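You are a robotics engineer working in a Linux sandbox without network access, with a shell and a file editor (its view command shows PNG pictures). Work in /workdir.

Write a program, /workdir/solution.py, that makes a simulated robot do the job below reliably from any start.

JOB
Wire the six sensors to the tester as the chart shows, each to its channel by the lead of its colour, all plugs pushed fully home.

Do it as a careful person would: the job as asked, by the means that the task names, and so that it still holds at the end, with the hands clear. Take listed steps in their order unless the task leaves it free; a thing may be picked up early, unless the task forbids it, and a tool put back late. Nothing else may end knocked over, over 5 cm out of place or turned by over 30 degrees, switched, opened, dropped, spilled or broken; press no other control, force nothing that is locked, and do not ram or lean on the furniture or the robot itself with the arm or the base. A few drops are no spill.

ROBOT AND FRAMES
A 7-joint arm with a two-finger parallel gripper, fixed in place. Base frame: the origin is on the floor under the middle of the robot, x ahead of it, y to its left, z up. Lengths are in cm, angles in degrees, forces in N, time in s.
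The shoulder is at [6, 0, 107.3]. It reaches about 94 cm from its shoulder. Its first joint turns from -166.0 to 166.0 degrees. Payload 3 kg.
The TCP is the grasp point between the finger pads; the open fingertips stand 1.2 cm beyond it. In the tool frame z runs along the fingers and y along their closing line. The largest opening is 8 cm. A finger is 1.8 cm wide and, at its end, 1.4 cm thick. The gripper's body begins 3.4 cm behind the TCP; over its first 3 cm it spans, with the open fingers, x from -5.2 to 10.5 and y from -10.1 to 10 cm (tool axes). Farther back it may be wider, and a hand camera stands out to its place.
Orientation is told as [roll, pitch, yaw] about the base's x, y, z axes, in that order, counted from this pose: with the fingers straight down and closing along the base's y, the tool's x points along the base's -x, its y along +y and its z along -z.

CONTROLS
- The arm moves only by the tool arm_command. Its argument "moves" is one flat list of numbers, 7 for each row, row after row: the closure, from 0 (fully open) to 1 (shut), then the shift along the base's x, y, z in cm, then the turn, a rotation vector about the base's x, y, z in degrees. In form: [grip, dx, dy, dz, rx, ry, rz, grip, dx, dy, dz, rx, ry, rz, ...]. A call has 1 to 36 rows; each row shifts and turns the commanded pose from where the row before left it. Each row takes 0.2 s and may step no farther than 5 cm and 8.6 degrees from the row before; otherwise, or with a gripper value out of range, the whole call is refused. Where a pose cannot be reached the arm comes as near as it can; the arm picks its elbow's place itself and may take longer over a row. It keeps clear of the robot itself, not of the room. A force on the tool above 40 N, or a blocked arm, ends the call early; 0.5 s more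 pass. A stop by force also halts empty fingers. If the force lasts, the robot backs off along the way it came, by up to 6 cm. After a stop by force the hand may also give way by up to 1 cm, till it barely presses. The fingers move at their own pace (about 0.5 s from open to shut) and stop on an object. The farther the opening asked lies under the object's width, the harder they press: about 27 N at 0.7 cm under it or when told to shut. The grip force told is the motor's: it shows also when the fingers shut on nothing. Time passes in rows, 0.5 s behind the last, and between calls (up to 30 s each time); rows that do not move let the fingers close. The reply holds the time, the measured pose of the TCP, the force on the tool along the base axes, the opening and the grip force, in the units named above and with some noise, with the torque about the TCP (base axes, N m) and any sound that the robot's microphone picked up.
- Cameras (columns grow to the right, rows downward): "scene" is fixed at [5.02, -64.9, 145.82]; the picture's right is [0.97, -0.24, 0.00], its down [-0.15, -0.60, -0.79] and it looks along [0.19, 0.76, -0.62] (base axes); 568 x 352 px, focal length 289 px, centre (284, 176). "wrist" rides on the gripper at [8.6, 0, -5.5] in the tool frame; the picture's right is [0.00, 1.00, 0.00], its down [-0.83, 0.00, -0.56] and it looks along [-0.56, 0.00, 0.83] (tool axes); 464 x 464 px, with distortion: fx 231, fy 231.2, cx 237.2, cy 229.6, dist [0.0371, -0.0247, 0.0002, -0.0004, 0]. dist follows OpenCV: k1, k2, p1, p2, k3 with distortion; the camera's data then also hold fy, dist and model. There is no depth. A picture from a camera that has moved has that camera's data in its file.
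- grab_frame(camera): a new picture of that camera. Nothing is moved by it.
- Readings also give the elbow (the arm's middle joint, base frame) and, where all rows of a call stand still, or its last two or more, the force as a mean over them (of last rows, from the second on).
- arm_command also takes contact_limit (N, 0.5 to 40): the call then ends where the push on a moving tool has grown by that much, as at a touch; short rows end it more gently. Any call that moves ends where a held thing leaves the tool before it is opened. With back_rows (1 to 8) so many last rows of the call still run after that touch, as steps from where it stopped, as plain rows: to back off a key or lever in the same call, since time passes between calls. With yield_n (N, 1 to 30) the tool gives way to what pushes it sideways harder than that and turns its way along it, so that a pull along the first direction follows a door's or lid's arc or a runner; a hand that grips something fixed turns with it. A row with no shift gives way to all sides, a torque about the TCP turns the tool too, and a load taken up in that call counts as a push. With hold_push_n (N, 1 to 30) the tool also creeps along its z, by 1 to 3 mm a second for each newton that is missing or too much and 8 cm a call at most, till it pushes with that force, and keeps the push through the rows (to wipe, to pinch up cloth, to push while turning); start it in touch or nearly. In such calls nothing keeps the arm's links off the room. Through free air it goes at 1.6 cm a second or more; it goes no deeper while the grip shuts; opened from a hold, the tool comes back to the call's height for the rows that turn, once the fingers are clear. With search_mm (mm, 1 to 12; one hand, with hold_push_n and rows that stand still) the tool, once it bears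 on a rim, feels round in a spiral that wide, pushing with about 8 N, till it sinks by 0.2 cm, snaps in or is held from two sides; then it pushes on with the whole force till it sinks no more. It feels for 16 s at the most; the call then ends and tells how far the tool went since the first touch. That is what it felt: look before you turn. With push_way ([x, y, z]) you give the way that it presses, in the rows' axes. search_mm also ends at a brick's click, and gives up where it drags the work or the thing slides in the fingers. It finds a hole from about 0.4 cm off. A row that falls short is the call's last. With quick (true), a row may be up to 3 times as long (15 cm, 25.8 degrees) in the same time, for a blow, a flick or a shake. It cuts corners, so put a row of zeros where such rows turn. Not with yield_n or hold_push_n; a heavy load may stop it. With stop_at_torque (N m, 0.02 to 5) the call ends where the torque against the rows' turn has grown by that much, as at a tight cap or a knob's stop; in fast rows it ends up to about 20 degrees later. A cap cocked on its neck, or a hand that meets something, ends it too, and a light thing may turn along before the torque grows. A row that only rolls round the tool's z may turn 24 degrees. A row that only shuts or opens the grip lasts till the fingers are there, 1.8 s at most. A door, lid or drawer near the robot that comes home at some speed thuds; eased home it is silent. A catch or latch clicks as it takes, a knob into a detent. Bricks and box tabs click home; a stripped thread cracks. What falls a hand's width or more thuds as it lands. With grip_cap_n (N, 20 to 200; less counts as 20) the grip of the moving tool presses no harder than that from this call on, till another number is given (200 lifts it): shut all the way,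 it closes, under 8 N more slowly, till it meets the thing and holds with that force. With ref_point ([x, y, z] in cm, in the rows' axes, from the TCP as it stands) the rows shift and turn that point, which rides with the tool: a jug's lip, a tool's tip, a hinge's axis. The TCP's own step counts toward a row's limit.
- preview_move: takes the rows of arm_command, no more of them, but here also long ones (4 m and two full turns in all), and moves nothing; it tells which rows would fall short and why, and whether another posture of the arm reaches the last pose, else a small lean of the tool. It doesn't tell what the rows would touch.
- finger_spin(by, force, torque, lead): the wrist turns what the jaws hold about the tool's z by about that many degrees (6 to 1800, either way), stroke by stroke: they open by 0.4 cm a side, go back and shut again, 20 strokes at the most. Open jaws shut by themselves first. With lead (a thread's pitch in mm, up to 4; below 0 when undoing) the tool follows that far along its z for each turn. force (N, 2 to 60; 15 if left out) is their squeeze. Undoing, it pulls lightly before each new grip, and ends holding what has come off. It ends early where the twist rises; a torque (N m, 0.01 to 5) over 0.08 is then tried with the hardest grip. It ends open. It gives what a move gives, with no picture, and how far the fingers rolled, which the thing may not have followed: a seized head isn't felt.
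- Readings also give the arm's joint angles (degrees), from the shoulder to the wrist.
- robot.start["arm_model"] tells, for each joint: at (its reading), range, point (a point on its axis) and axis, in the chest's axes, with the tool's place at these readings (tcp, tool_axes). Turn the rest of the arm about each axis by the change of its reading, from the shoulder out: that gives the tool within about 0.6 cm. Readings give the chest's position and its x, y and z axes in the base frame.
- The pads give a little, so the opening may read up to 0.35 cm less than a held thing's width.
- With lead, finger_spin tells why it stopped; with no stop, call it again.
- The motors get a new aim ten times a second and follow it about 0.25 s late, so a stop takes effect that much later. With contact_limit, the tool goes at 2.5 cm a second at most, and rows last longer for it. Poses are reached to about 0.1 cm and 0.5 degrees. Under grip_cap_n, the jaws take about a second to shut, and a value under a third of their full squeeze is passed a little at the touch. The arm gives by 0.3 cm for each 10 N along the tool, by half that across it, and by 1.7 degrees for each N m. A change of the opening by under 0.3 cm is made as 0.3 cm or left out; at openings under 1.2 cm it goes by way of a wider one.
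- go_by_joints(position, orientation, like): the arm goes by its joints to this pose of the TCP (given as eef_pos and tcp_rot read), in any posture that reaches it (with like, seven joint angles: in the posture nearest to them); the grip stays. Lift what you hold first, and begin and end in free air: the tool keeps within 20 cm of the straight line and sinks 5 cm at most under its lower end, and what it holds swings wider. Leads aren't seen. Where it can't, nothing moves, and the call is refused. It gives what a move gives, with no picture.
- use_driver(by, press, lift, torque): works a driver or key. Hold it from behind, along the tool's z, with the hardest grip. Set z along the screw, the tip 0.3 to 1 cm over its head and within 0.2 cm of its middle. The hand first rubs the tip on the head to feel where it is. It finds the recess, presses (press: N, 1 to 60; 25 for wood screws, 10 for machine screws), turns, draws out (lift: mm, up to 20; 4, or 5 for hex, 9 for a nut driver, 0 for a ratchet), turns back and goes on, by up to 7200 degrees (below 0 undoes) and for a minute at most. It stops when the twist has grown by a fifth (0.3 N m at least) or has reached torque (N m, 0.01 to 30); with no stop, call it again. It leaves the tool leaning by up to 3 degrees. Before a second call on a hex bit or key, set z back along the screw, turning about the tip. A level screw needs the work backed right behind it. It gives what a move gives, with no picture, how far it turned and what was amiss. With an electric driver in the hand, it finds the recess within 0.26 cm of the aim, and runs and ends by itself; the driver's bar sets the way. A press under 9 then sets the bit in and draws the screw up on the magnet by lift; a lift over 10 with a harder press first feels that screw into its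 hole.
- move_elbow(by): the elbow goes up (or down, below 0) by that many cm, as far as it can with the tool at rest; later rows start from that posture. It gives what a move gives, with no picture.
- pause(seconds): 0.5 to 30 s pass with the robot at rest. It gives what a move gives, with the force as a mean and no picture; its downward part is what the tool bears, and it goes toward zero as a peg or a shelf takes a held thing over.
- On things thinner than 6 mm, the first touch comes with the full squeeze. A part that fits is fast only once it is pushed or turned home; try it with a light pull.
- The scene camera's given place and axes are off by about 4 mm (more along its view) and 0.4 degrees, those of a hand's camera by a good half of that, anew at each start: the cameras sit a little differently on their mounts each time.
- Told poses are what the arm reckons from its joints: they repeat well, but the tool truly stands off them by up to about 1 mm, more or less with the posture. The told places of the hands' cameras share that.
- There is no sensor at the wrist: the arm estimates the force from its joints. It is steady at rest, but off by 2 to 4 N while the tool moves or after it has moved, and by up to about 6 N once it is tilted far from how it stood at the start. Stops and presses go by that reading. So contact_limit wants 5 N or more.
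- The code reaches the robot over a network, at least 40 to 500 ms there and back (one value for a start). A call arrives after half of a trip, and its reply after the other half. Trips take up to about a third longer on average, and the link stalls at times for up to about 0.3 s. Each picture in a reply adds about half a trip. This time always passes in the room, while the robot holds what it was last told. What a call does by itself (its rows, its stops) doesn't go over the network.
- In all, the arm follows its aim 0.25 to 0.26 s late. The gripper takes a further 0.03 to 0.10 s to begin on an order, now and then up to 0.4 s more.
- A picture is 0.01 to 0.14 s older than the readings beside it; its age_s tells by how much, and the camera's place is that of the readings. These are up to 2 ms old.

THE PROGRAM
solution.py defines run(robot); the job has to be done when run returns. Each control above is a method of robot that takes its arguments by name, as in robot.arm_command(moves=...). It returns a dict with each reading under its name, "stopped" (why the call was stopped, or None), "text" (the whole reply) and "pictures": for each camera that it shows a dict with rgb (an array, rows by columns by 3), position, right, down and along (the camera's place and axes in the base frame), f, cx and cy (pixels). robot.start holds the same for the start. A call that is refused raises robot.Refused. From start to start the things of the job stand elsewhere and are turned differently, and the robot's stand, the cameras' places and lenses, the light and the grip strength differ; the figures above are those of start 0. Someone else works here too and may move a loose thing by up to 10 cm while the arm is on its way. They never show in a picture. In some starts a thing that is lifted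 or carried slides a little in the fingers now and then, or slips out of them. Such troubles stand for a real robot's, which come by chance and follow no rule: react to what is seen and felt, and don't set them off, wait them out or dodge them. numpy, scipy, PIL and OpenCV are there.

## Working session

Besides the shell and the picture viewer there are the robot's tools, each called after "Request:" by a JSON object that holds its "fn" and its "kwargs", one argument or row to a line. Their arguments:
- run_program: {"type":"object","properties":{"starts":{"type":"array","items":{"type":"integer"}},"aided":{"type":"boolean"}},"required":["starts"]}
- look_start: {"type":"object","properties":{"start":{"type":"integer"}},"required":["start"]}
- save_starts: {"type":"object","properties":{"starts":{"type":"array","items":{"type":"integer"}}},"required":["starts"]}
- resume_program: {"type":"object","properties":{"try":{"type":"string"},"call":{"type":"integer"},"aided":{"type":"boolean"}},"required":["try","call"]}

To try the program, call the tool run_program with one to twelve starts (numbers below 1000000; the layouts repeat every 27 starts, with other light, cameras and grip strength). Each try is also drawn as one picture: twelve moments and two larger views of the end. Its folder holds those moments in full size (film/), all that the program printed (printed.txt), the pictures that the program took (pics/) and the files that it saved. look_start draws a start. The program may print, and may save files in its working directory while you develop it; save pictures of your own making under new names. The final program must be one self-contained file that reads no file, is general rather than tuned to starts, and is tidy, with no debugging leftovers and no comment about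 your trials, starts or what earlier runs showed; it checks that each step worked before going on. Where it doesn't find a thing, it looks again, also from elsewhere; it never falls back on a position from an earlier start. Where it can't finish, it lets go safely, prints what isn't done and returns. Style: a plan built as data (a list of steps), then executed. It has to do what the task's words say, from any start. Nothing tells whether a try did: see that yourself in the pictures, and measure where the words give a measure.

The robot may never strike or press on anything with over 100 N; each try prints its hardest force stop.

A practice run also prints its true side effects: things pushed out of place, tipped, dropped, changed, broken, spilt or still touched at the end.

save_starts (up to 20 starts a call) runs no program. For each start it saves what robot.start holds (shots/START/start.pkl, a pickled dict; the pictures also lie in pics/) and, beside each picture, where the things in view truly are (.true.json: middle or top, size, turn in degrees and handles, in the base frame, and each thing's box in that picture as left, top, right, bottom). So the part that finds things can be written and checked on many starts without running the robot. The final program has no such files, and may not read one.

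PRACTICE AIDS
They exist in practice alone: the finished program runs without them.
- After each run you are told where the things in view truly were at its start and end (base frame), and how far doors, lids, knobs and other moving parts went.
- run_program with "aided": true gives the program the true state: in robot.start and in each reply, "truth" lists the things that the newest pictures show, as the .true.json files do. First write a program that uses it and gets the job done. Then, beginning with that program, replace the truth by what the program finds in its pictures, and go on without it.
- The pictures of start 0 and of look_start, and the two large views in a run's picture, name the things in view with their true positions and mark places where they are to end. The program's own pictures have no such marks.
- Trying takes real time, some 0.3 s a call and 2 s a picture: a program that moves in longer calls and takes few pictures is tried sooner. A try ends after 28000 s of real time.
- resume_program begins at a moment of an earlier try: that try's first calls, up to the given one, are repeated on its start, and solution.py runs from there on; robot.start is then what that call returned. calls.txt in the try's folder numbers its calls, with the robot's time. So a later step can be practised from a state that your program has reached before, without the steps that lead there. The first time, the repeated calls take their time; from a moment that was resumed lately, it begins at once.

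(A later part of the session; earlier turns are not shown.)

```bash
cd /workdir && cat src/80_job.py src/90_run.py
```

```text
# ---------------------------------------------------------------- the job

class Job:
    """What is known of the bench, and the steps that wire it."""

    def __init__(self, robot):
        self.arm = Arm(robot)
        self.views = []
        self.palette = None
        self.wiring = {}
        self.filled = {}
        self.snapped = set()
        self.loose = []
        self.bench = BenchMap()
        self.held = None

    # Finding the rig and reading the chart.

    def look_from(self, x, y, z, yaw, lean):
        self.arm.travel(self.arm.within_reach(Pose([x, y, z], tool_axes(yaw, lean))))
        return self.arm.look()

    def find_rig(self):
        first = bearing(self.arm.pose.position - SHOULDER)
        for facing, distance, rise in itertools.product(first + np.array([-10, -45, 25, -80, 60]), (38, 46), [5]):
            self.arm.go(Pose(SHOULDER + distance * heading(facing) + rise * UP, tool_axes(facing, 12)))
            self.views.append(self.arm.look())
            rig, fit = search_rig(self.views[-1], facing)
            if fit > 0.82:
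                self.arm.work_in(rig)
                return
        raise Unfinished('the tester was not found')

    def measure_rig(self):
        stands = [(-12, -4, 15, 30, 0), (-9, -23, 11, 0, 20), (-9, 0, 11, 0, 20), (-12, 4, 15, -30, 0),
                  (-10, 23, 11, 0, 20)]
        for shift in (0, -2, 2):
            lid_view = self.look_from(-16 + shift, 0, 28, 0, 15)
            views = [lid_view] + [self.look_from(x + shift, y + shift, *rest) for x, y, *rest in stands]
            self.views += views
            rig, _ = fit_rig([lid_view], level_pose(np.zeros(4)))
            found = calibrate(views, np.max([view.grey() for view in self.views], axis=0), rig)
            if found:
                self.arm.mount, rig = found
                self.arm.work_in(self.arm.frame @ rig)
                self.palette = Palette(lid_view.mounted(self.arm.mount).within(rig))
                return
        raise Unfinished('the sockets could not be measured')

    def read_chart(self):
        evidence = 0
        for stand in [(-4, 0, 33, 0, 30), (0, 0, 38, 0, 22), (-2, 8, 36, 0, 27), (-2, -8, 36, 0, 27),
                      (-10, 0, 40, 0, 25)]:
            evidence = evidence + chart_evidence(self.look_from(*stand))
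            orders, leads = zip(*map(match_rows, evidence))
            if min(leads) > 0.13:
                self.wiring = {list(PRINT_COLOURS)[colour]: sorted([SOCKET_NAMES.index(SENSORS[letter]),
                                                                    SOCKET_NAMES.index(CHANNELS[digit])])
                               for letter, colour, digit in zip(*orders)}
                return
        raise Unfinished('the chart could not be read')

    # Keeping track of the loose plugs.

    def open_sockets(self, colour):
        return [socket for socket in self.wiring[colour] if socket not in self.filled]

    def plugs(self, colour):
        """The loose plugs of a colour, from left to right."""
        return sorted((plug for other, plug in self.loose if other == colour), key=lambda plug: -plug.position[1])

    def note_plugs(self, view):
        """Bring the map and the list of loose plugs up to date with a picture."""
        masks = self.palette.masks(view)
        self.bench.update(view, masks, self.filled)
        colours = [colour for colour in self.wiring if self.open_sockets(colour)]
        found = loose_plugs(view, masks, colours, self.filled)
        kept = [(colour, plug) for colour, plug in self.loose
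                if (hidden(view, plug(BODY), self.filled).mean() >= 0.3 or not steeply_seen(view, plug.position))
                and all(np.linalg.norm(plug.position - other.position) > 1.5 for _, other in found)]
        self.loose = []
        for colour, plug in found + kept:
            if len(self.plugs(colour)) < len(self.open_sockets(colour)):
                self.loose.append((colour, plug))

    def look_down_on(self, point):
        """A picture of a place, from as straight above as the arm can reach."""
        self.arm.straighten()
        yaw = bearing(point - self.arm.shoulder)
        for back, lean in ((2, -5), (5, 5), (9, 15), (14, 20), (20, 25)):
            axes = tool_axes(0.0 if back < 5 else yaw, lean)
            place = point - back * heading(yaw) - axes @ self.arm.mount.position
            tool = Pose([*place[:2], TRAVEL_HEIGHT + 1], axes)
            if self.arm.reach_margin(tool) > 0.7:
                break
        self.arm.travel(tool)
        return self.arm.look()

    def survey(self, colours=None):
        """Look over the bench until all loose plugs of these colours are found."""
        self.arm.grip(WORK_GAP)
        stands = [(-15, 27, 24, 0, -5), (-12, 0, 24, 0, -10), (-12, -27, 24, 0, -10), (-6, -14, 17, 0, -5),
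                  (-6, 14, 17, 0, -5), (-22, 42, 20, 20, 5), (-16, -44, 20, 0, -5), (-22, 0, 14, 0, 15)]
        for stand in stands:
            self.note_plugs(self.look_from(*stand))
            if all(len(self.plugs(colour)) == len(self.open_sockets(colour)) for colour in colours or self.wiring):
                return

    def order(self):
        """The order of the leads that leaves each of them the freest plug when its turn comes."""
        def troubles(colour, plug):
            cramped = not any(self.has_room(grasp.tool) for grasp in grasps(plug))
            near = plug(area((-1.6, 2.8), (-2.6, 2.6), 0.2))
            return {other: (loop_hazard(self.wiring[other], plug), min(25 * self.bench.seen(other, near).mean(), 1))
                    if other != colour else (0.6 * cramped,) * 2 for other in self.wiring}

        def cost(order):
            total = 0
            for rank, colour in enumerate(order):
                each = [sum(plug[other][place > rank] for place, other in enumerate(order)) for plug in table[colour]]
                total += min(each, default=0) + 0.15 * sum(each)
            return total

        table = {colour: [troubles(colour, plug) for plug in self.plugs(colour)] for colour in self.wiring}
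        return min(itertools.permutations(self.wiring), key=cost)

    # Taking a plug and laying it down.

    def has_room(self, tool, least=0.35):
        return (self.arm.reach_margin(tool) > 0.5 and self.arm.bend_margin(tool) > 3
                and -105 < self.arm.wrist_turn(tool) < 160 and clearance(tool, self.filled) > least)

    def choose_grasp(self, colour, plugs, failed):
        """Of all grasps with room for the hand, the least awkward and least hindered, and its cost."""
        best, least = None, np.inf
        choices = [grasp for plug in plugs for grasp in grasps(plug, self.bench.cable(colour, plug))]
        for grasp in sorted(choices, key=lambda grasp: grasp.awkwardness):
            cost = grasp.awkwardness + 3 * sum(np.linalg.norm(grasp.spot.position - spot) < 1.2 for spot in failed)
            if cost < least and grasp.spot.position[0] > BENCH_FRONT + 0.5 and self.has_room(grasp.tool):
                cost += grasp.hindrance(self.bench, colour)
                if cost < least:
                    best, least = grasp, cost
        return best, least

    def find_grasp(self, colour, failed):
        """Look closely at the loose plugs of a lead and choose a grasp; None if there is none."""
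        seen = []
        for _ in range(5):
            if not self.plugs(colour):
                self.survey([colour])
            close = [plug for plug in self.plugs(colour)
                     if any(np.linalg.norm(plug.position - place) < 5 for place in seen)]
            grasp, cost = self.choose_grasp(colour, close, failed)
            others = [plug for plug in self.plugs(colour) if plug not in close]
            if cost < 1.5 or not others:
                break
            seen.append(min(others, key=lambda plug: self.choose_grasp(colour, [plug], failed)[1]).position)
            self.note_plugs(self.look_down_on(seen[-1]))
        return grasp

    def take(self, colour, grasp):
        """Close the fingers on a plug or its cable; False, with the hand open, if they did not get just that."""
        arm = self.arm
        if not arm.travel(grasp.tool.shifted(7 * UP)):
            return False
        view = arm.look()
        if grasp.by_body and not still_lies(view, self.palette.masks(view), colour, grasp.plug):
            return False
        arm.go(grasp.tool.shifted(1.5 * UP), stride=2.0, contact_limit=SNAG_FORCE)
        if not arm.go(grasp.tool, stride=0.25, contact_limit=6):
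            arm.go(arm.aim.shifted(0.1 * UP))
        rise = arm.aim.position[2] - grasp.tool.position[2]
        if rise < 0.6:
            arm.grip(0.0)
            low, high = (1.1, 1.48) if grasp.by_body else (0.08, 0.6)
            if low < arm.opening < high:
                self.held = grasp.held @ slid(0, -rise, 0)
                self.loose = [entry for entry in self.loose if entry[1] is not grasp.plug]
                return True
        self.let_go()
        return False

    def free_place(self, colour, near):
        """A pose on the bare bench near `near` at which the held plug can be laid down and taken again."""
        tethers = [SOCKETS[socket] for socket in self.wiring[colour] if socket in self.filled]
        best, least = lying(-15, near.position[1], near.yaw), np.inf
        for x, y in itertools.product(steps(-10, -24, 2.0), near.position[1] + steps(-14, 14, 2.0)):
            place = np.array([x, y, PLUG_RADIUS])
            cost = abs(np.linalg.norm(place - near.position) - 7) / 5 + 3 * self.bench.crowding(colour, place, 3.5)
            cost += 3 * sum(np.linalg.norm(place - plug.position) < 5 for plug in self.plugs(colour))
            cost += sum(max(np.linalg.norm(place - tether) - 34, 0) for tether in tethers)
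            for yaw in near.yaw * np.array([0.5, 0.0, 1.0]) if cost < least else []:
                plug = lying(x, y, yaw)
                again = grasps(plug)[0].tool
                if self.has_room(plug @ self.held.inverse()) and self.arm.reach_margin(again) > 2:
                    best, least = plug, cost
                    break
        return best

    def lay_down(self, colour, near):
        """Lay the held plug on a free place, drawing it back a little so that it lies straight."""
        plug = self.free_place(colour, near)
        tool = plug @ self.held.inverse()
        ahead = min(-8 - plug.position[0], 2) * plug.axes[:, 0]
        over = [Pose([*pose.position[:2], max(pose.position[2], 7)], pose.axes)
                for pose in (self.arm.aim, tool.shifted(ahead))]
        if self.arm.go(*over, tool.shifted(ahead / 2 + UP), contact_limit=SNAG_FORCE):
            self.arm.go(tool.shifted(0.1 * UP), stride=0.3, contact_limit=6)
        else:
            self.sink()
        self.loose.append((colour, self.arm.pose @ self.held))
        self.let_go()

    def sink(self):
        """Lower what is held to the bench, straight below the hand or clear of the rig."""
        x, y, z = self.arm.aim.position
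        axes = tool_axes(self.arm.facing(self.arm.aim), 15)
        place = np.array([np.clip(x, BENCH_FRONT + 7, -8), y, 0])
        self.arm.go(Pose(place + z * UP, axes), Pose(place + 2 * UP, axes), contact_limit=SNAG_FORCE)

    def let_go(self):
        self.arm.grip(WORK_GAP)
        self.held = None
        self.arm.go(self.arm.aim.shifted(3 * UP), stride=1.0)

    # Carrying a plug to its socket.

    def still_held(self):
        return self.arm.opening > 1.0

    def hoist(self):
        """Lift the held plug until its lead hangs free, shedding what lay on it; False if it snags or slips."""
        arm, start = self.arm, self.arm.aim
        x, y, _ = start.position
        outward = bearing(start.position - arm.shoulder)
        turned = arm.wrist_turn(start)
        path = []
        for z, share, keep, most in ((6, 0.2, 0.8, 22), (13, 0.8, 0.2, 30), (24, 1, 0, 40), (HANG_DEPTH + 6, 1, 0, 35)):
            poses = [Pose([x + share * (np.clip(x, -13, -8) - x), y, z], tool_axes(outward + keep * turned, lean))
                     for lean in steps(most, 10, 5.0)]
            path.append(arm.within_reach(next((pose for pose in poses if arm.bend_margin(pose) > 8), poses[-1])))
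        return arm.go(*path, contact_limit=SNAG_FORCE) and self.still_held()

    def choose_landing(self, colour):
        """The socket for the held plug, and a free place within the lead's length for the plug that hangs."""
        best, least = None, np.inf
        for (first, second), x, length in itertools.product(itertools.permutations(self.wiring[colour]),
                                                            steps(-25, -17, 2.0), steps(30, 38, 2.0)):
            side = np.sign(SOCKET_Y[second] - SOCKET_Y[first])
            place = np.array([x, SOCKET_Y[first] + side * np.sqrt(length ** 2 - (x + PLUG_FRONT) ** 2), 0])
            cost = self.bench.crowding(colour, place, 4.5) + abs(x + 23) / 10 + abs(length - 36) / 12
            cost += max(self.arm.within_reach(self.over(place)).position[0] - self.over(place).position[0], 0)
            again = grasps(lying(x, place[1], side * 90))[0].tool
            cost += max(3 - self.arm.reach_margin(again), 0) + max(-100 - self.arm.wrist_turn(again), 0) / 12
            if cost < least and place[1] > BENCH_RIGHT + 12:
                best, least = (first, place), cost
        return best

    def over(self, place, height=HANG_DEPTH):
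        """The tool's pose with the plug at the other end of the held lead hanging over a place."""
        outward = bearing(place - self.arm.shoulder)
        return Pose(place + HANG_BACK * heading(outward) + height * UP, tool_axes(outward, 20))

    def lay_out(self, colour):
        """Set the hanging plug down on a free place; returns the socket for the held one."""
        arm = self.arm
        view = self.look_from(-18, arm.aim.position[1] / 2, HANG_DEPTH + 5, 0, 0)
        self.bench.update(view, self.palette.masks(view), self.filled)
        socket, place = self.choose_landing(colour)
        arm.go(arm.within_reach(self.over(place, HANG_DEPTH + 5)), stride=2.5)
        arm.command(arm.rest(8))
        touch, end = arm.within_reach(self.over(place)), self.checkpoint(socket)
        toppled = Pose([*(0.8 * touch.position + 0.2 * end.position)[:2], HANG_DEPTH - 6], touch.axes)
        arm.go(touch, toppled, stride=1.0)
        arm.go(end, stride=2.0)
        self.loose = [entry for entry in self.loose if entry[0] != colour]
        self.loose.append((colour, lying(*place[:2], bearing(place - end.position))))
        return socket

    def checkpoint(self, socket):
        """A pose before a socket from which the camera sees the held plug against the bare bench."""
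        return self.arm.within_reach(Pose([-16, SOCKET_Y[socket], 9.0], tool_axes(0, -8)))

    def carry(self, socket):
        """Bring the held plug of a half-wired lead before its socket; False if it snags."""
        start, end = self.arm.aim, self.checkpoint(socket)
        lifted = start.shifted(9 * UP - 2 * heading(self.arm.facing(start)))
        return self.arm.travel(end, via=lifted, contact_limit=SNAG_FORCE)

    def measure_hold(self, colour, socket):
        """Measure how the plug sits in the fingers; False if it has gone or sits too badly to go in."""
        if not self.still_held():
            return False
        view = self.arm.look()
        slide, filling = fit_held(view, self.palette.masks(view), colour, self.held)
        if filling < 0.7:
            return False
        self.held = self.held @ slid(*slide)
        tool = self.before_socket(socket, -0.15)
        offset = seated(socket, -0.15).local(tool.position)
        return (8 < self.arm.lean(tool) < 34 and -1.2 < offset[0] and offset[2] < 1.35
                and clearance(tool, self.filled) > 0.1)

    # Putting a plug into its socket.

    def before_socket(self, socket, short):
        """The tool's pose with the held plug `short` of home, rolled as far as reach demands."""
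        def tool(roll, short):
            return seated(socket, short) @ Pose(np.zeros(3), turn('x', roll)) @ self.held.inverse()

        def worth(roll):
            room = clearance(tool(roll, 0), set(self.filled) - {socket})
            return min(self.arm.reach_margin(tool(roll, -0.8)), 1.5) + 3 * min(room, 0.3) - abs(roll) / 100

        return tool(max(steps(-20, 20, 5.0), key=worth), short)

    def shortfall(self, socket):
        return seated(socket).position[0] - (self.arm.pose @ self.held).position[0]

    def push(self, socket):
        """Push the held plug straight in, harder if it has entered but not snapped; True if it is in."""
        arm = self.arm
        arm.heard = ''
        for force in (24, 32):
            arm.go(self.before_socket(socket, -1.3), stride=0.12, contact_limit=force)
            arm.go(arm.pose)
            if 'snap' in arm.heard or self.shortfall(socket) > 0.65:
                break
        return 'snap' in arm.heard or self.shortfall(socket) < 0.15

    def insert(self, colour, socket):
        """Put the held plug into a socket and let go of it; False, still holding it, if it does not go in."""
        arm = self.arm
        for search in (False, True):
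            if not self.measure_hold(colour, socket):
                return False
            ready = self.before_socket(socket, 1.6)
            if not arm.go(ready.shifted([-1, 0, 4]), ready, contact_limit=SNAG_FORCE):
                arm.go(arm.aim.shifted([-2, 0, 3]), self.checkpoint(socket), contact_limit=SNAG_FORCE)
                continue
            arm.heard = ''
            if search:
                arm.feel_home(20, 5)
            if 'snap' in arm.heard or self.push(socket):
                self.release(colour, socket)
                return True
            self.withdraw(socket)
        return False

    def release(self, colour, socket):
        self.filled[socket] = colour
        if 'snap' in self.arm.heard:
            self.snapped.add(socket)
        self.let_go()

    def withdraw(self, socket):
        """Draw the held plug straight out of a socket and back to where its hold is measured."""
        self.arm.go(self.arm.aim.shifted([-2, 0, 0]), stride=0.2)
        self.arm.go(self.arm.aim.shifted(4 * UP), self.checkpoint(socket), contact_limit=SNAG_FORCE)

    def regrip(self, socket):
        """Take hold of the plug in a socket again; False, with the hand open, if there is none."""
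        self.held = Pose([-0.7, 0, 0.8], tool_axes(0, 20)).inverse()
        tool = self.before_socket(socket, 0)
        if self.arm.travel(tool.shifted(4 * UP)) and self.arm.go(tool, stride=0.5, contact_limit=SNAG_FORCE):
            self.arm.grip(0.0)
            self.filled.pop(socket)
            self.snapped.discard(socket)
            if self.still_held():
                return True
        self.let_go()
        return False

    def is_home(self, socket, view=None):
        """Whether the right plug shows in a socket, fully home."""
        view = view or self.look_down_on(SOCKETS[socket] - [4, 0, 0])
        short = fit_seated(view, self.palette.masks(view), self.filled[socket], socket)
        return short is not None and short < (0.2 if socket in self.snapped else 0.08)

    def secure(self, socket):
        """Look at the plug in a socket; push it again if it is not home, and take it out if that does not help."""
        colour = self.filled[socket]
        if self.is_home(socket) or not self.regrip(socket):
            return
        self.push(socket)
        self.release(colour, socket)
        if not self.is_home(socket) and socket not in self.snapped and self.regrip(socket):
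            self.withdraw(socket)
            self.put_aside(colour, lying(-14, SOCKET_Y[socket], 0))

    def put_aside(self, colour, near):
        if self.arm.opening > 0.08:
            self.lay_down(colour, near)
        else:
            self.let_go()

    def place_plug(self, colour, near):
        """Put the plug just taken into its socket, or else lay it where it can be taken better."""
        sockets = self.open_sockets(colour)
        if self.hoist() if len(sockets) == 2 else self.carry(sockets[0]):
            socket = self.lay_out(colour) if len(sockets) == 2 else sockets[0]
            if self.insert(colour, socket):
                self.secure(socket)
                return
            near = lying(-14, SOCKET_Y[socket], 0)
        self.put_aside(colour, near)

    def start_afresh(self, colour):
        """Pull out the one plug of a lead that is in, and lay the lead out anew by that plug."""
        for socket in set(self.wiring[colour]) & set(self.filled):
            if self.regrip(socket):
                self.withdraw(socket)
                self.place_plug(colour, lying(-12, SOCKET_Y[socket], 0))

    def connect(self, colour):
        """Put both plugs of a lead into their sockets."""
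        failed = []
        for attempt in range(12):
            if not self.open_sockets(colour):
                return
            grasp = self.find_grasp(colour, failed)
            if len(self.open_sockets(colour)) == 1 and (not grasp or attempt == 7):
                self.start_afresh(colour)
            elif not grasp:
                return
            elif not self.take(colour, grasp):
                failed.append(grasp.spot.position)
            elif grasp.by_body:
                self.place_plug(colour, grasp.plug)
            else:
                self.lay_down(colour, grasp.plug)

    def inspect(self):
        """Look at all plugs in their sockets, three at a time, and secure those in doubt."""
        for group in np.arange(len(SOCKETS)).reshape(-1, 3).tolist():
            view = self.look_down_on(SOCKETS[group[1]] - [4, 0, 0])
            for socket in group:
                if socket in self.filled and not self.is_home(socket, view):
                    self.secure(socket)

    def clear_hand(self):
        if self.held:
            self.sink()
            self.let_go()
        self.look_from(-16, 0, 28, 0, 0)


def run(robot):
    job = Job(robot)
    try:
        for step in (job.find_rig, job.measure_rig, job.read_chart, job.survey):
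            step()
        order = job.order()
        for _ in range(3):
            for colour in order:
                if job.open_sockets(colour):
                    job.connect(colour)
            job.inspect()
            if len(job.filled) == len(SOCKETS):
                break
    except Unfinished as trouble:
        print('Not done:', trouble)
    job.clear_hand()
    print('open', [SOCKET_NAMES[s] for s in range(12) if s not in job.filled])
```

```bash
cd /workdir && cat src/60_plugs.py src/70_grasps.py
```

```text
# ---------------------------------------------------------------- plugs in pictures

def eight_sided(profile):
    angles = np.radians(22.5 + 45 * np.arange(8))
    corners = np.stack([0 * angles, np.cos(angles), np.sin(angles)], axis=1) / np.cos(angles[0])
    return np.vstack([corners * radius + [x, 0, 0] for x, radius in profile])


BODY, BOOT = eight_sided(BODY_PROFILE), eight_sided(BOOT_PROFILE)


def tints(rgb, white):
    levels = cv2.GaussianBlur(np.float32(rgb / white), (0, 0), 0.5)
    red, green, blue = np.moveaxis(levels / (levels.sum(axis=-1, keepdims=True) + 0.06), -1, 0)
    return np.stack([red - green, blue - (red + green) / 2], axis=-1), levels.max(axis=-1)


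class Palette:
    """Tells the leads' colours apart, given how the tester's lid and the bench look."""

    def __init__(self, view):
        lid, bench = area((5, 8), (-8, 8), 0.2), area((-20, -4), (-16, 16), 0.5)
        self.white = np.median(view.sample(lid + TESTER_TOP * UP), axis=(0, 1))
        self.bench = np.median(tints(view.sample(bench), self.white)[0], axis=(0, 1))

    def masks(self, view):
        """For each colour and the bench, how far each pixel is of it, from 0 to 1; also each pixel's level."""
        tint, level = tints(view.rgb, self.white)
        masks = {'level': level, 'bench': np.float32(tint @ self.bench > 0.3 * self.bench @ self.bench)}
        for colour, pure in TINTS.items():
            way = pure - self.bench
            length = np.linalg.norm(way)
            share = (tint - self.bench) @ way / length ** 2
            aside = np.abs((tint - self.bench) @ [-way[1], way[0]]) / length
            if colour == 'white':
                mask = np.clip((share - 0.55) / 0.3, 0, 1) * np.clip((level - 0.3) / 0.15, 0, 1)
                mask *= np.clip((1.35 - share) / 0.15, 0, 1) * np.clip((0.07 - aside) / 0.03, 0, 1)
            else:
                off_hue = np.abs(wrap(np.degrees(np.arctan2(tint[..., 1], tint[..., 0])) - bearing(pure)))
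                near = np.maximum((0.065 - aside) / 0.03, (13 - off_hue) / 5 * (share > 0.6))
                mask = np.clip((share - 0.25) / 0.5, 0, 1) * np.clip(near, 0, 1)
            masks[colour] = np.float32(mask)
        return masks


def depth_inside(corners, pixels):
    """How many pixels deep each pixel lies in the convex hull of the corners."""
    hull = cv2.convexHull(np.float32(corners))[:, 0]
    sides = np.roll(hull, -1, axis=0) - hull
    normals = sides[:, ::-1] * np.float32([-1, 1]) / (np.linalg.norm(sides, axis=1, keepdims=True) + 1e-6)
    return (normals @ pixels.T - (hull * normals).sum(axis=1, keepdims=True)).min(axis=0)


class PlugPatch:
    """The part of a picture round a plug, against which poses of that plug are scored."""

    def __init__(self, view, masks, colour, middle, span=3.4):
        self.view = view
        self.scale = view.picture['f'] / view.camera.local(middle)[2]
        centre = np.clip(view.project(middle), 0, len(view.rgb) - 1)
        low, high = (np.clip(centre + sign * span * self.scale, 0, len(view.rgb)).astype(int) for sign in (-1, 1))
        skip = max(1, int(self.scale / 12))
        rows, columns = np.mgrid[low[1]:high[1]:skip, low[0]:high[0]:skip].reshape(2, -1)
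        self.pixels = np.float32(np.c_[columns, rows])
        self.colour, self.bench, level = (masks[name][rows, columns] for name in (colour, 'bench', 'level'))
        self.black = np.clip((0.8 - level / (np.percentile(level, 60) + 0.01)) / 0.35, 0, 1)
        self.area = 3 * (self.scale / skip) ** 2
        self.blur = 1.5 * skip

    def parts(self, plug):
        body, boot = (np.clip(depth_inside(self.view.project(plug(part)), self.pixels) / self.blur + 0.5, 0, 1)
                      for part in (BODY, BOOT))
        if plug.local(self.view.camera.position)[0] < BOOT_PROFILE[1][0]:
            return body * (1 - boot), boot
        return body, boot * (1 - body)

    def score(self, plug):
        body, boot = self.parts(plug)
        return (body @ (2 * self.colour - 1) + boot @ (2 * self.black - 1)) / self.area

    def quality(self, plug):
        """How well the colour fills the body and ends there, and how much bench shows round it."""
        depth = depth_inside(self.view.project(plug(BODY)), self.pixels) / self.scale
        rim, around = (depth < -0.15) & (depth > -0.6), (depth < -0.3) & (depth > -1.2)
        inside, spilt, bench = (mask @ part / (part.sum() + 1e-6) for mask, part in (
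            (self.colour, self.parts(plug)[0]), (self.colour, rim), (self.bench, around)))
        return inside - spilt, bench


def lying(x, y, yaw, height=PLUG_RADIUS):
    return level_pose([x, y, height, yaw])


def fit_lying(patch, mask, x, y):
    """The pose of a plug that lies near (x, y), with its cable behind it."""
    def score(numbers):
        return patch.score(lying(*numbers))

    def with_cable(fit):
        stub = lying(*fit[0], height=0.5)(area((-4.6, -3.0), (-0.7, 0.7), 0.2))
        return fit[1] + 0.5 * patch.view.sample(stub, mask).max(axis=1).mean()

    yaw = max(steps(0, 340, 20), key=lambda yaw: score([x, y, yaw]))
    fits = [climb(score, np.array([x, y, way]), np.array([0.3, 0.3, 8])) for way in (yaw, yaw + 180)]
    return lying(*max(fits, key=with_cable)[0])


def still_lies(view, masks, colour, plug):
    """Whether a picture shows the plug where it was seen before."""
    patch = PlugPatch(view, masks, colour, plug.position)
    numbers, _ = climb(lambda numbers: patch.score(plug @ lying(*numbers, height=0)), np.zeros(3),
                       np.array([0.3, 0.3, 8]))
    return np.hypot(*numbers[:2]) < 0.8 and patch.quality(plug @ lying(*numbers, height=0))[0] > 0.35


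def seated(socket, short=0.0):
    """The pose of a plug in a socket, `short` of being home."""
    return Pose(SOCKETS[socket] - [PLUG_FRONT + short, 0, 0], np.eye(3))


def hand_outlines(gap):
    """Corners of the convex parts of the hand that the wrist camera sees."""
    parts = [box((-2, 2), (-10, 10), (-5, -3.7))]
    for side in (1, -1):
        tip = box((-0.9, 0.9), side * (gap / 2 + np.array([0, 1.45])), (-0.6, 1.0))
        root = box((-1.1, 1.1), side * (gap / 2 + np.array([1.0, 3.0])), [-3.7])
        parts += [tip, np.vstack([tip[::2], root])]
    return parts


def hidden(view, points, filled):
    """Which points are out of the picture, or behind the hand, the rig or a plug in a socket."""
    blocked = ~view.holds(points, 6)
    pixels = np.float32(view.project(points)).reshape(-1, 2)
    outlines = [view.tool(part) for part in hand_outlines(view.picture['gap'])]
    outlines += [box(xs, ys, (1.0, top)) for xs, ys, top in RIG_BLOCKS]
    for corners in outlines + [seated(socket)(BODY) for socket in filled]:
        if view.camera.local(corners)[:, 2].min() > 0:
            blocked |= (depth_inside(view.project(corners), pixels) > -1).reshape(blocked.shape)
    return blocked


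def loose_plugs(view, masks, colours, filled):
    """The plugs of these colours that lie on the bench in a picture, as (colour, pose)."""
    step = 0.15
    points = area((-33, 33), (-33, 33), step) + [*view.camera.position[:2], PLUG_RADIUS]
    shown = ~hidden(view, points, filled) & steeply_seen(view, points)
    found = []
    for colour in colours:
        plan = view.sample(points, masks[colour]) * shown
        core = cv2.GaussianBlur(plan, (0, 0), 0.45 / step) - 0.8 * cv2.GaussianBlur(plan, (0, 0), 2.0 / step)
        blobs, count = ndimage.label(core > 0.42)
        fits = []
        for row, column in ndimage.center_of_mass(core, blobs, range(1, count + 1)):
            middle = points[int(round(row)), int(round(column))]
            patch = PlugPatch(view, masks, colour, middle)
            plug = fit_lying(patch, masks[colour], *middle[:2])
            filling, bench = patch.quality(plug)
            if filling > 0.55 and bench > (0.5 if colour == 'white' else 0.1):
                fits.append((filling, plug))
        for _, plug in sorted(fits, key=lambda fit: -fit[0]):
            if all(np.linalg.norm(plug.position - other.position) > 1.3 for _, other in found):
                found.append((colour, plug))
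    return [(colour, plug) for colour, plug in found if hidden(view, plug(BODY), filled).mean() < 0.3]


def steeply_seen(view, points):
    sight = points - view.camera.position
    return -sight[..., 2] > 0.4 * np.linalg.norm(sight, axis=-1)


def outline_strength(view, slopes, corners):
    """How strong the picture's edges are along the outline of a convex part."""
    hull = cv2.convexHull(np.float32(view.project(corners)))[:, 0]
    sides = np.roll(hull, -1, axis=0) - hull
    lengths = np.linalg.norm(sides, axis=1) + 1e-6
    pixels = np.float32(hull[:, None] + sides[:, None] * steps(0.1, 0.9, 0.2)[:, None])
    dx, dy = (cv2.remap(slope, pixels[..., 0], pixels[..., 1], cv2.INTER_CUBIC) for slope in slopes)
    across = np.linalg.norm(dx * sides[:, None, 1:] - dy * sides[:, None, :1], axis=-1) / lengths[:, None]
    return np.sqrt(across).mean(axis=1) @ lengths / lengths.sum()


def fit_held(view, masks, colour, grip):
    """How a plug seen over the bench lies off `grip` in the fingers (along, up, pitch), and how well it shows."""
    view = view.in_hand()
    patch = PlugPatch(view, masks, colour, grip.position, span=2.2)
    evidence = 0.6 * patch.colour - (1 - patch.colour) * patch.bench
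    slopes = np.gradient(cv2.GaussianBlur(np.log(np.float32(view.rgb) + 12), (0, 0), 0.8), axis=(1, 0))

    def score(numbers):
        plug = grip @ slid(*numbers)
        body = patch.parts(plug)[0]
        return (outline_strength(view, slopes, plug(BODY)) + 0.5 * outline_strength(view, slopes, plug(BOOT))
                + 0.3 * body @ evidence / patch.area - 0.05 * numbers[0] ** 2)

    starts = [np.array([0, rise, pitch]) for rise in steps(-0.7, 0.5, 0.1) for pitch in steps(-24, 24, 3.0)]
    numbers, _ = climb(score, max(starts, key=score), np.array([0.2, 0.05, 2]))
    return numbers, patch.quality(grip @ slid(*numbers))[0]


def slid(along, up, pitch):
    return Pose([along, 0, up], turn('y', pitch))


def fit_seated(view, masks, colour, socket):
    """How far short of home the plug in a socket is, or None if none of that colour shows there."""
    patch = PlugPatch(view, masks, colour, seated(socket).position)

    def posed(numbers):
        return seated(socket, numbers[0]).shifted([0, numbers[1], 0])

    numbers, _ = climb(lambda numbers: patch.score(posed(numbers)), np.zeros(2), np.array([0.3, 0.1]))
    return numbers[0] if patch.quality(posed(numbers))[0] > 0.5 and abs(numbers[1]) < 0.4 else None


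class BenchMap:
    """Where each lead was last seen on the bench."""

    STEP = 0.2

    def __init__(self):
        self.points = area((-40, 0), (-58, 58), self.STEP) + 0.3 * UP
        self.layers = {colour: np.zeros(self.points.shape[:2], np.float32) for colour in TINTS}

    def update(self, view, masks, filled):
        shown = ~hidden(view, self.points, filled) & steeply_seen(view, self.points)
        for colour, layer in self.layers.items():
            plan = view.sample(self.points, masks[colour])
            if colour == 'white':
                plan = np.clip(plan - 3 * cv2.medianBlur(np.uint8(255 * plan), 21) / 255, 0, 1)
            layer[shown] = np.minimum(1.5 * plan[shown], 1)

    def seen(self, colour, points):
        cells = np.float32((points - self.points[0, 0]) / self.STEP)
        return cv2.remap(self.layers[colour], cells[..., 1], cells[..., 0], cv2.INTER_LINEAR)

    def others(self, colour, points):
        return np.max([self.seen(other, points) for other in TINTS if other != colour], axis=0)

    def crowding(self, colour, place, radius):
        """The area that other leads take up round a place, weighted by nearness."""
        around = area((-2 * radius, 2 * radius), (-2 * radius, 2 * radius), 0.25)
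        return 0.25 ** 2 * np.sum(self.others(colour, around + place) * np.exp(-(around ** 2).sum(-1) / radius ** 2))

    def cable(self, colour, plug):
        """Poses along the cable behind a plug, facing the plug, as far as it can be followed."""
        poses, last = [], plug @ lying(BOOT_PROFILE[0][0], 0, 0)
        for _ in range(8):
            ways = last.yaw + np.array(sorted(steps(-40, 40, 4.0), key=abs))
            rays = np.array([last.position - np.outer(steps(0.6, 2.6, 0.2), heading(way)) for way in ways])
            fills = self.seen(colour, rays).mean(axis=1)
            if fills.max() < 0.25:
                break
            way = np.average(ways, weights=fills ** 6)
            last = lying(*(last.position - 1.6 * heading(way))[:2], way)
            poses.append(last)
        return poses


# ---------------------------------------------------------------- room for the hand

def hand_points(gap):
    """Points on the hand's underside and its fingers, in the tool frame."""
    parts = [box(steps(-3.0, 3.4, 1.0), steps(-10.1, 10.1, 1.0), [-3.4]), box((-5.2, -4), (-2.5, 0, 2.5), [-3.4]),
             box((10.5, 7), (-4.5, 0, 4.5), [-4.3])]
    for side in (1, -1):
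        parts += [box((-0.9, 0, 0.9), side * (gap / 2 + np.array([0, 0.7, width])), [z])
                  for z, width in ((1.2, 1.4), (-0.6, 1.5), (-2.0, 2.3), (-3.4, 3.0))]
    return np.vstack(parts)


HAND = hand_points(WORK_GAP)


def clearance(tool, filled):
    """The least distance of the hand from the bench, the rig and the plugs in the filled sockets."""
    points = tool(HAND)
    blocks = RIG_BLOCKS + [((-4.2, 0), SOCKET_Y[socket] + np.array([-0.7, 0.7]), SOCKET_HEIGHT + 0.7)
                           for socket in filled]
    least = points[HAND[:, 2] < 0, 2].min()
    for xs, ys, top in blocks:
        outside = np.maximum([xs[0], ys[0], -np.inf] - points, points - [xs[1], ys[1], top])
        least = min(least, (np.linalg.norm(np.maximum(outside, 0), axis=1) + np.minimum(outside.max(axis=1), 0)).min())
    return least


class Grasp:
    """A way to take a lying plug, by its body or by its cable: the spot, and how the hand is turned and leant."""

    def __init__(self, plug, spot, twist, lean):
        self.plug, self.spot = plug, spot
        self.along = plug.local(spot.position)[0]
        self.distance = np.linalg.norm(plug.position - spot.position)
        self.by_body = self.distance < PLUG_FRONT
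        height = TIP_HEIGHT + 1.2 * np.cos(np.radians(lean)) + 0.9 * np.sin(np.radians(abs(lean)))
        self.tool = Pose([*spot.position[:2], height], tool_axes(spot.yaw + twist, lean))
        # The closing fingers turn what they take into line with them.
        skew = wrap(2 * twist) / 2
        self.held = self.tool.inverse() @ spot @ level_pose([0, 0, 0, skew]) @ spot.inverse() @ plug
        if self.by_body:
            self.awkwardness = abs(self.along + 0.4) + (skew / 25) ** 2 + abs(lean - 20) / 10
        else:
            self.awkwardness = 5 + self.distance / 8 + (skew / 25) ** 2 + abs(lean - 5) / 15 + (skew != twist)

    def hindrance(self, bench, colour):
        """How much cables are in the way: between the fingers, under them, or where the plug would hook them."""
        step = 0.2
        near = area((-1.4, 3.6), (-3, 3), step)
        points = level_pose([*self.spot.position, bearing(self.tool.axes[:, 1]) - 90])(near)
        taken = np.maximum(bench.others(colour, points), bench.seen(colour, points))
        taken *= np.abs(self.spot.local(points)[..., 1]) > (1.05 if self.by_body else 0.7)
        ahead, aside = near[..., 0] > 1.7, np.abs(near[..., 1]) > 1.7
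        weight = np.where(ahead, np.where(aside, 0.5, 8 * self.by_body), np.where(aside, 2.5, 10))
        return step ** 2 * np.sum(taken * weight)


def grasps(plug, cable=()):
    """The ways to take a plug by its body, or by these spots of its cable."""
    return ([Grasp(plug, plug @ level_pose([along, 0, 0, 0]), twist, lean)
             for along in (-0.4, -0.8, 0.0) for twist in (0, -10, 10, -20, 20, -30, 30) for lean in (20, 25)]
            + [Grasp(plug, spot, way + twist, lean)
               for spot in cable for way in (0, 180) for twist in (-25, 0, 25) for lean in (-10, 5, 15, 25)])


def loop_hazard(sockets, plug):
    """How likely a lead wired to these sockets is to lie in the way of a loose plug."""
    ys = SOCKET_Y[sockets]
    angles = np.radians(steps(0, 180, 5.0))
    loop = np.c_[-3 - 16 * np.sin(angles) ** 0.8, ys.mean() + np.ptp(ys) / 2 * np.cos(angles)]
    inside = ys.min() < plug.position[1] < ys.max() and plug.position[0] > -19
    return np.exp(-(np.linalg.norm(loop - plug.position[:2], axis=1).min() / 5) ** 2) + 0.3 * inside
```

```bash
cd /workdir && ls; ls src dev runs | head -100; cat dev/mk; cat src/t_log.py 2>/dev/null || cat dev/t_log.py; cat dev/sm
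```

```text
dev
pics
runs
shots
solution.py
src
src_v1
start0
v
dev:
b.py
ba.py
ba1.pkl
ba2.pkl
cal0.npz
cal1.py
cal2.py
cal3.py
cols.pkl
geo.py
held.py
lg
lib0.py
mk
pp
rs
sm
sv
t_log.py
t_survey.py
tst.py
x.py

runs:
002_start1
004_start0
005_start0
006_start0
007_start0
007_start1
007_start10
007_start13
007_start16
007_start20
007_start22
007_start24
007_start26
007_start3
007_start6
007_start9
008_start13
008_start3
009_start13
010_start1
010_start13
010_start3
011_start0
011_start16
011_start20
011_start22
011_start26
011_start6

src:
10_head.py
20_geom.py
30_arm.py
40_rig.py
50_chart.py
60_plugs.py
70_grasps.py
80_job.py
90_run.py
#!/bin/sh
cd /workdir; cat src/[1-9]*.py dev/t_log.py "$@" > solution.py; python3 -c "import solution" && rm -rf __pycache__


import pickle, time, traceback
_LOG=[]; _V=[]; _S={'depth':0,'call':0,'t':0,'truth':None,'stack':[]}
def _f(a):
    if isinstance(a,Pose):
        if a.axes[2,2]<-0.5: return f'T({a.position[0]:.2f},{a.position[1]:.2f},{a.position[2]:.2f} y{wrap(bearing(a.axes[:,1])-90):.0f} l{np.degrees(np.arcsin(-a.axes[2,0])):.0f} r{np.degrees(np.arcsin(a.axes[2,1])):.0f})'
        return f'P({a.position[0]:.2f},{a.position[1]:.2f},{a.position[2]:.2f} y{a.yaw:.0f} p{-np.degrees(np.arcsin(a.axes[2,0])):.0f})'
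    if isinstance(a,Grasp): return f"G({_f(a.plug)} {a.along:.1f} c{getattr(a,'cost',0):.1f} {_f(a.tool).split(' ',1)[1]}"
    if isinstance(a,(View,dict,Job,Arm)): return ''
    if isinstance(a,(float,np.floating)): return f'{a:.2f}'
    if isinstance(a,np.ndarray): return str(a.round(2 if _S.get('fine') else 1).tolist()).replace(' ','') if a.size<7 else ''
    if isinstance(a,(list,tuple)): return '['+','.join(map(_f,a))+']'
    return str(a)
def _log(s):
    with open('o.txt','a') as f: f.write(f"{_S['call']:4d} {_S['t']:6.1f} "+' '*_S['depth']+s+'\n')
def _wrap(fn,name,enter):
    def g(*a,**k):
        args=','.join(x for x in map(_f,a) if x)
        if enter: _log(f'{name}({args})')
        _S['depth']+=1; _S['stack'].append(name)
        try: r=fn(*a,**k)
        finally: _S['depth']-=1; _S['stack'].pop()
        if not enter: _S['fine']=name=='fit_held'; _log(f'{name}({args}) -> {_f(r)}'); _S['fine']=False
        elif r is not None: _log(f'{name} -> {_f(r)}')
        return r
    return g
for _n in 'connect take insert lay_down survey inspect regrip sink start_afresh withdraw'.split():
    if hasattr(Job,_n): setattr(Job,_n,_wrap(getattr(Job,_n),_n,True))
for _n in 'free_place order is_home hoist carry choose_landing measure_hold push'.split():
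    if hasattr(Job,_n): setattr(Job,_n,_wrap(getattr(Job,_n),_n,False))
for _n in 'fit_held fit_seated still_lies'.split(): globals()[_n]=_wrap(globals()[_n],_n,False)
_cg=Job.choose_grasp
def _cg2(self,*a):
    r=_cg(self,*a); _S['cost']=r[1]
    if r[0]: r[0].cost=r[1]
    return r
Job.choose_grasp=_cg2
_look=Arm.look
def _look2(self):
    v=_look(self); j=_S.get('job')
    _V.append(dict(call=_S['call'],tag='/'.join(_S['stack']),pic={k:x for k,x in v.picture.items() if k!='rgb'},jpg=cv2.imencode('.png',v.rgb)[1],tool=(v.tool.position,v.tool.axes),mount=(v.mount.position,v.mount.axes),frame=(self.frame.position,self.frame.axes),truth=_S['truth'],
      held=j.held and (j.held.position,j.held.axes),filled=dict(j.filled),colour=_S.get('colour'),pal=j.palette and (j.palette.white,j.palette.bench)))
    return v
Arm.look=_look2
_con=Job.connect
def _con2(self,colour,*a): _S['colour']=colour; return _con(self,colour,*a)
Job.connect=_con2
_init=Job.__init__
def _init2(self,robot): _init(self,robot); _S['job']=self
Job.__init__=_init2
class _R:
    def __init__(s,r): s.r=r; s.start=r.start; s.Refused=r.Refused
    def __getattr__(s,n):
        def g(**k):
            r=getattr(s.r,n)(**k); _S['call']+=1; _S['t']=r.get('clock',_S['t'])
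            if n=='grab_frame': _S['truth']=r.get('truth')
            elif n!='preview_move':
                a=_S['job'].arm; old=a.reading; a.reading=r
                if r['stopped'] or r.get('heard') or 'out of reach' in r['text'] or (a.gap==0 and old['finger_gap']>2) or 'hold_push_n' in k or np.linalg.norm(a.force)>8:
                    _log(f"* {(_S['stack'] or [''])[-1]} {_f(a.pose)} F{_f(a.force)} gap {r['finger_gap']:.2f} g{r['gripper_force']:.0f} {r.get('heard','')} {str(r['stopped'] or '')[:70]} {r.get('the tool went since the first touch','')}"+(' OOR' if 'out of reach' in r['text'] else ''))
                with open('j.txt','a') as f: f.write(f"{_S['call']} {(_S['stack'] or ['-'])[-1]} {n[:5]} {_f(a.pose)} {[round(x) for x in r['joint angles']]}\n")
                if n in ('go_by_joints','move_elbow'): _log(n)
                if 'out of reach' in r['text']: _log(f"J{[round(x) for x in r['joint angles']]}".replace(' ',''))
                a.reading=old
            return r
        return g
_run=run
def run(robot):
    try: _run(_R(robot))
    except Exception: _log(traceback.format_exc()); raise
    finally:
        _log('end'); pickle.dump(_V,open('V.pkl','wb'))
#!/usr/bin/env python3
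# sm RUNPREFIX : unusual events only, and the true end state
import sys,re,glob,os
sys.path.insert(0,'/workdir/dev')
from tst import loadV,true_plugs,SOCKETS,np
for d in sorted(glob.glob(f'/workdir/runs/{sys.argv[1]}*'),key=lambda d:int(d.split('start')[1])):
    L=open(d+'/o.txt').read().split('\n'); out=[]; col=''; last=''
    for l in L:
        m=re.match(r' *(\d+) +[\d.]+ +(.*)',l)
        if not m:
            if l.strip() and not l.startswith(' '): out.append(l.strip()[:150])
            continue
        n,t=m.groups()
        t=re.sub(r'stopped in row \d+: ','',t).replace('the force on the tool changed by as much as was asked','touch').replace('the force on the tool passed its limit at','STOP').replace(',0.70 ',' ')
        t=re.sub(r' [pr]-?0\)',')',t); t=re.sub(r'(\d+\.\d)\d(?=[, ])',r'\1',t) if t[:3]!='fit' and t[0]!='*' else t; t=re.sub(r' +',' ',t).strip(); t=re.sub(r'touch.*','touch',t); t=re.sub(r'(STOP \d+).*',r'\1',t)
        if t.startswith('connect'): col=t[8:-1]; out.append(f'\n  {n} {col.upper()}'); continue
        if t.startswith('inspect'): out.append(f'\n  {n} INSPECT'); continue
        if t.startswith('take('):
            c=float(re.search(r' c([\d.]+)',t)[1]); last=t[t.index('G('):-1]
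            if c>2.5: out.append(f'{n} {last}'); last=''
            continue
        if t.startswith('fit_held'):
            v=[float(x) for x in re.findall(r'-?[\d.]+',t.split('->')[1])]
            if abs(v[0])>0.45 or abs(v[1]+0.05)>0.3 or abs(v[2])>4 or v[3]<0.75: out.append(f'{n} hold{v}')
            continue
        if t.startswith('fit_seated'):
            r=t.split('-> ')[1]
            if r=='None' or float(r)>0.08: out.append(f'{n} {t[4:]}')
            continue
        if t.startswith('* take') and 'touch' not in t and 'STOP' not in t and 'OOR' not in t and 1.1<float(re.search(r'gap ([\d.]+)',t)[1])<1.48: continue
        if t.startswith('* push') and 'STOP' not in t and 'OOR' not in t and ('snap' in t or 'touch' not in t): continue
        if t.endswith('True') or t.startswith(('insert(','choose_landing','is_home','order','end','lay_down')) or (t.startswith('survey') and not col): continue
        if t.startswith('take ->'): t+=' '+last
        t=re.sub(r'^(still_lies|free_place|measure_hold)\(.*\) ->',r'\1',t)
        t=re.sub(r' F\[.*?\] gap [\d.]+ g\d+ OOR',' OOR',t); t=re.sub(r'the force on the tool changed.*','touch',t); t=re.sub(r'the held thing left.*','SLIP',t); t=re.sub(r'it sank and bears.*;','',t); t=re.sub(r'T\((.*?) ',lambda m:'T('+','.join(f'{float(x):.1f}' for x in m[1].split(','))+' ',t)
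        out.append(f'{n} {t}' if t!='go_by_joints' else 'gj')
    txt='; '.join(out); txt=re.sub(r'(\n  \d+ [A-Z]+; (?:gj; )*)+(\n|$)',r'\2',txt+'; ')
    S={}
    for v in loadV(os.path.basename(d))[-14:]:
        if 'inspect' in v.tag:
            for c,p,y,t in true_plugs(v):
                s=int(np.linalg.norm(SOCKETS-p,axis=1).argmin())
                if np.linalg.norm(SOCKETS[s]-p)<3: S[s]=(c[0],p[0],t)
    xs=[S[s][1] for s in S]
    print(os.path.basename(d),L[-2].split()[:2],open(d+'/printed.txt').read().strip()[-80:],''.join(S[s][0] if s in S else '-' for s in range(12)),f'x {min(xs):.2f}..{max(xs):.2f}' if xs else '',txt[:int(sys.argv[2]) if len(sys.argv)>2 else 1100])
```

```bash
cd /workdir && dev/lg 011_start26 160 200; python3 dev/held.py bad '011*' 2>&1 | tail -20; grep -h "push" runs/011*/o.txt | grep '\*' | sed 's/the force on the tool changed.*/touch/' | awk '{$1="";$2="";print}' | cut -c1-110 | head -40
```

```text
161   fit_seated(red,6) -> -0.04
163  take(red,G(P(-23.43,25.04 y88) -0.4 c0.0 y88 l20))
168   * take T(-23.37,24.67,1.83 y88 l21) F[0.6,-1.8,1.2] gap 1.33 g30
169  insert(red,2)
170    fit_held [[0.24,-0.4,1.38],0.86]
170   measure_hold(red,2) -> True
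172    * push T(-2.93,20.01,5.47 y-0 l21) F[1.5,-0.5,0.6] gap 1.33 g31  touch
174    * push T(-1.88,19.97,4.82 y0 l21) F[-27.9,-1.7,-1.1] gap 1.30 g31
175   push(2) -> True
179   fit_seated(red,2) -> None
179  regrip(2)
182   * regrip T(-2.14,19.85,4.94 y-0 l20) F[1.1,-0.9,-0.8] gap 0.00 g24
184  regrip -> False
184  survey([red])
189  take(red,G(P(-1.97,19.07 y6) -4.1 c6.2 y7 l15))
194   * take T(-5.92,18.55,1.59 y7 l15) F[2.3,0.1,0.2] gap 0.29 g31
194  lay_down(red,P(-1.97,19.07 y6))
194   free_place(red,P(-1.97,19.07 y6)) -> P(-24.00,17.07 y3)
200  take(red,G(P(-25.10,18.82 y47) -0.4 c0.0 y47 l20))
    return _quantile_unchecked(
        a, q, axis, out, overwrite_input, method, keepdims, weights)
    return _ureduce(a,
                    func=_quantile_ureduce_func,
    ...<5 lines>...
                    overwrite_input=overwrite_input,
                    method=method)
    r = func(a, **kwargs)
    result = _quantile(arr,
                       quantiles=q,
    ...<2 lines>...
                       out=out,
                       weights=wgt)
    slices_having_nans = np.isnan(arr[-1, ...])
                                  ~~~^^^^^^^^^
IndexError: index -1 is out of bounds for axis 0 with size 0
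  * push T(-2.07,-11.00,5.15 y0 l19 r-0) F[-4.4,1.8,2.6] gap 1.31 g27 snap stopped in row 22: touch
  * push T(-1.93,-26.52,5.07 y-0 l21 r0) F[-5.7,1.2,0.9] gap 1.31 g27 snap stopped in row 20: touch
  * push T(-1.90,11.00,5.06 y-0 l21 r-0) F[-1.1,-1.6,-1.7] gap 1.31 g28 snap stopped in row 19: touch
  * push T(-1.93,33.01,5.11 y0 l21 r5) F[-3.4,-0.8,-0.7] gap 1.31 g27 snap stopped in row 21: touch
  * push T(-1.96,-2.19,5.15 y0 l21 r-0) F[-4.2,-1.4,0.5] gap 1.31 g27 snap stopped in row 23: touch
  * push T(-2.09,19.89,5.33 y0 l21 r0) F[1.5,4.6,-3.7] gap 1.31 g26 snap stopped in row 24: touch
  * push T(-2.00,-6.56,5.04 y-0 l20 r-0) F[-2.7,-1.2,-1.2] gap 1.31 g27 snap stopped in row 18: touch
  * push T(-1.89,-33.09,5.14 y-0 l19 r0) F[-4.5,2.1,-0.8] gap 1.31 g27 snap stopped in row 20: touch
  * push T(-1.98,-19.89,5.20 y-0 l21 r0) F[-4.3,2.6,1.5] gap 1.31 g27 snap stopped in row 22: touch
  * push T(-2.14,6.60,5.19 y0 l20 r-0) F[-0.3,1.5,-1.7] gap 1.31 g27 snap stopped in row 23: touch
  * push T(-2.10,-19.95,5.03 y-0 l20 r0) F[-3.0,-0.7,-1.3] gap 1.30 g35 snap stopped in row 22: touch
  * push T(-1.94,6.61,5.13 y0 l21 r-0) F[-3.0,-0.8,-0.4] gap 1.30 g35 snap stopped in row 23: touch
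  * push T(-1.98,33.13,5.18 y-0 l21 r0) F[-6.1,-1.1,0.0] gap 1.30 g35 snap stopped in row 21: touch
  * push T(-2.03,19.95,5.07 y0 l20 r-0) F[-6.3,-0.5,0.7] gap 1.30 g35 snap stopped in row 22: touch
  * push T(-2.08,-2.20,5.11 y-0 l20 r0) F[-3.7,0.4,-0.8] gap 1.33 g35 snap stopped in row 22: touch
  * push T(-1.74,-11.03,5.44 y0 l14 r0) F[-5.2,-0.9,-1.2] gap 1.27 g35 snap stopped in row 23: touch
  * push T(-2.04,-26.55,5.19 y0 l21 r0) F[-2.5,1.3,-0.5] gap 1.30 g35 snap stopped in row 21: touch
  * push T(-2.29,-6.65,5.15 y-0 l21 r-0) F[0.3,-0.7,-1.0] gap 1.30 g35 stopped in row 17: touch
  * push T(-2.04,-6.66,5.18 y-0 l21 r0) F[-6.0,-2.5,0.0] gap 1.30 g35 snap stopped in row 13: touch
  * push T(-2.04,-33.16,5.26 y-0 l20 r0) F[-1.8,-3.2,-3.1] gap 1.30 g35 snap stopped in row 24: touch
  * push T(-2.05,-11.02,5.04 y0 l20 r0) F[-1.3,1.0,1.7] gap 1.33 g29 snap stopped in row 21: touch
  * push T(-1.82,-26.52,5.07 y0 l20 r0) F[-0.8,1.5,-0.6] gap 1.33 g29 snap stopped in row 21: touch
  * push T(-1.94,-19.89,5.11 y-0 l21 r0) F[-0.9,-0.3,-0.4] gap 1.33 g29 snap stopped in row 21: touch
  * push T(-2.07,6.59,5.02 y0 l21 r-0) F[-0.8,-0.8,-0.6] gap 1.33 g29 snap stopped in row 22: touch
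  * push T(-1.99,33.14,5.08 y-0 l20 r-0) F[-5.5,-2.5,2.5] gap 1.33 g29 snap stopped in row 20: touch
  * push T(-2.16,11.02,4.91 y0 l21 r0) F[-1.3,-0.7,-1.2] gap 1.33 g29 snap stopped in row 19: touch
  * push T(-1.97,-6.61,4.98 y0 l20 r-0) F[-4.7,0.0,2.0] gap 1.33 g29 snap stopped in row 20: touch
  * push T(-2.13,-33.12,5.09 y-0 l20 r0) F[-2.8,-2.5,-1.3] gap 1.33 g29 snap stopped in row 22: touch
  * push T(-1.96,19.91,5.02 y0 l21 r-0) F[-4.5,-1.9,2.3] gap 1.33 g29 snap stopped in row 21: touch
  * push T(-2.12,-2.16,5.07 y-0 l20 r0) F[-3.5,-1.7,1.2] gap 1.33 g29 snap stopped in row 21: touch
  * push T(-1.96,2.21,5.05 y-0 l20 r0) F[-3.3,-1.1,0.3] gap 1.33 g29 snap stopped in row 23: touch
  * push T(-1.87,26.50,5.05 y0 l21 r0) F[-1.3,-0.8,0.8] gap 1.33 g29 snap stopped in row 20: touch
  * push T(-2.96,-10.98,4.92 y-0 l19 r-0) F[-2.7,0.1,0.4] gap 1.32 g31 stopped in row 15: touch
  * push T(-2.06,-10.91,4.86 y-1 l18 r-1) F[-3.2,-1.6,4.9] gap 1.32 g31 snap stopped in row 11: touch
  * push T(-1.91,-26.46,5.04 y0 l18 r-0) F[-1.7,-1.1,-0.1] gap 1.32 g31 snap stopped in row 22: touch
  * push T(-2.06,-2.17,5.11 y-0 l21 r-0) F[-0.8,-1.3,-0.3] gap 1.32 g31 snap stopped in row 23: touch
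  * push T(-1.98,19.92,4.93 y-0 l23 r-0) F[0.7,0.3,-0.7] gap 1.32 g31 snap stopped in row 24: touch
  * push T(-2.06,-6.62,5.15 y0 l21 r0) F[-1.4,-0.6,-0.1] gap 1.32 g31 snap stopped in row 20: touch
  * push T(-2.00,-33.09,5.27 y0 l20 r0) F[-1.8,2.8,0.0] gap 1.32 g31 snap stopped in row 23: touch
  * push T(-1.95,2.22,5.29 y-0 l20 r0) F[-0.5,-2.2,0.3] gap 1.32 g32 snap stopped in row 26: touch
```

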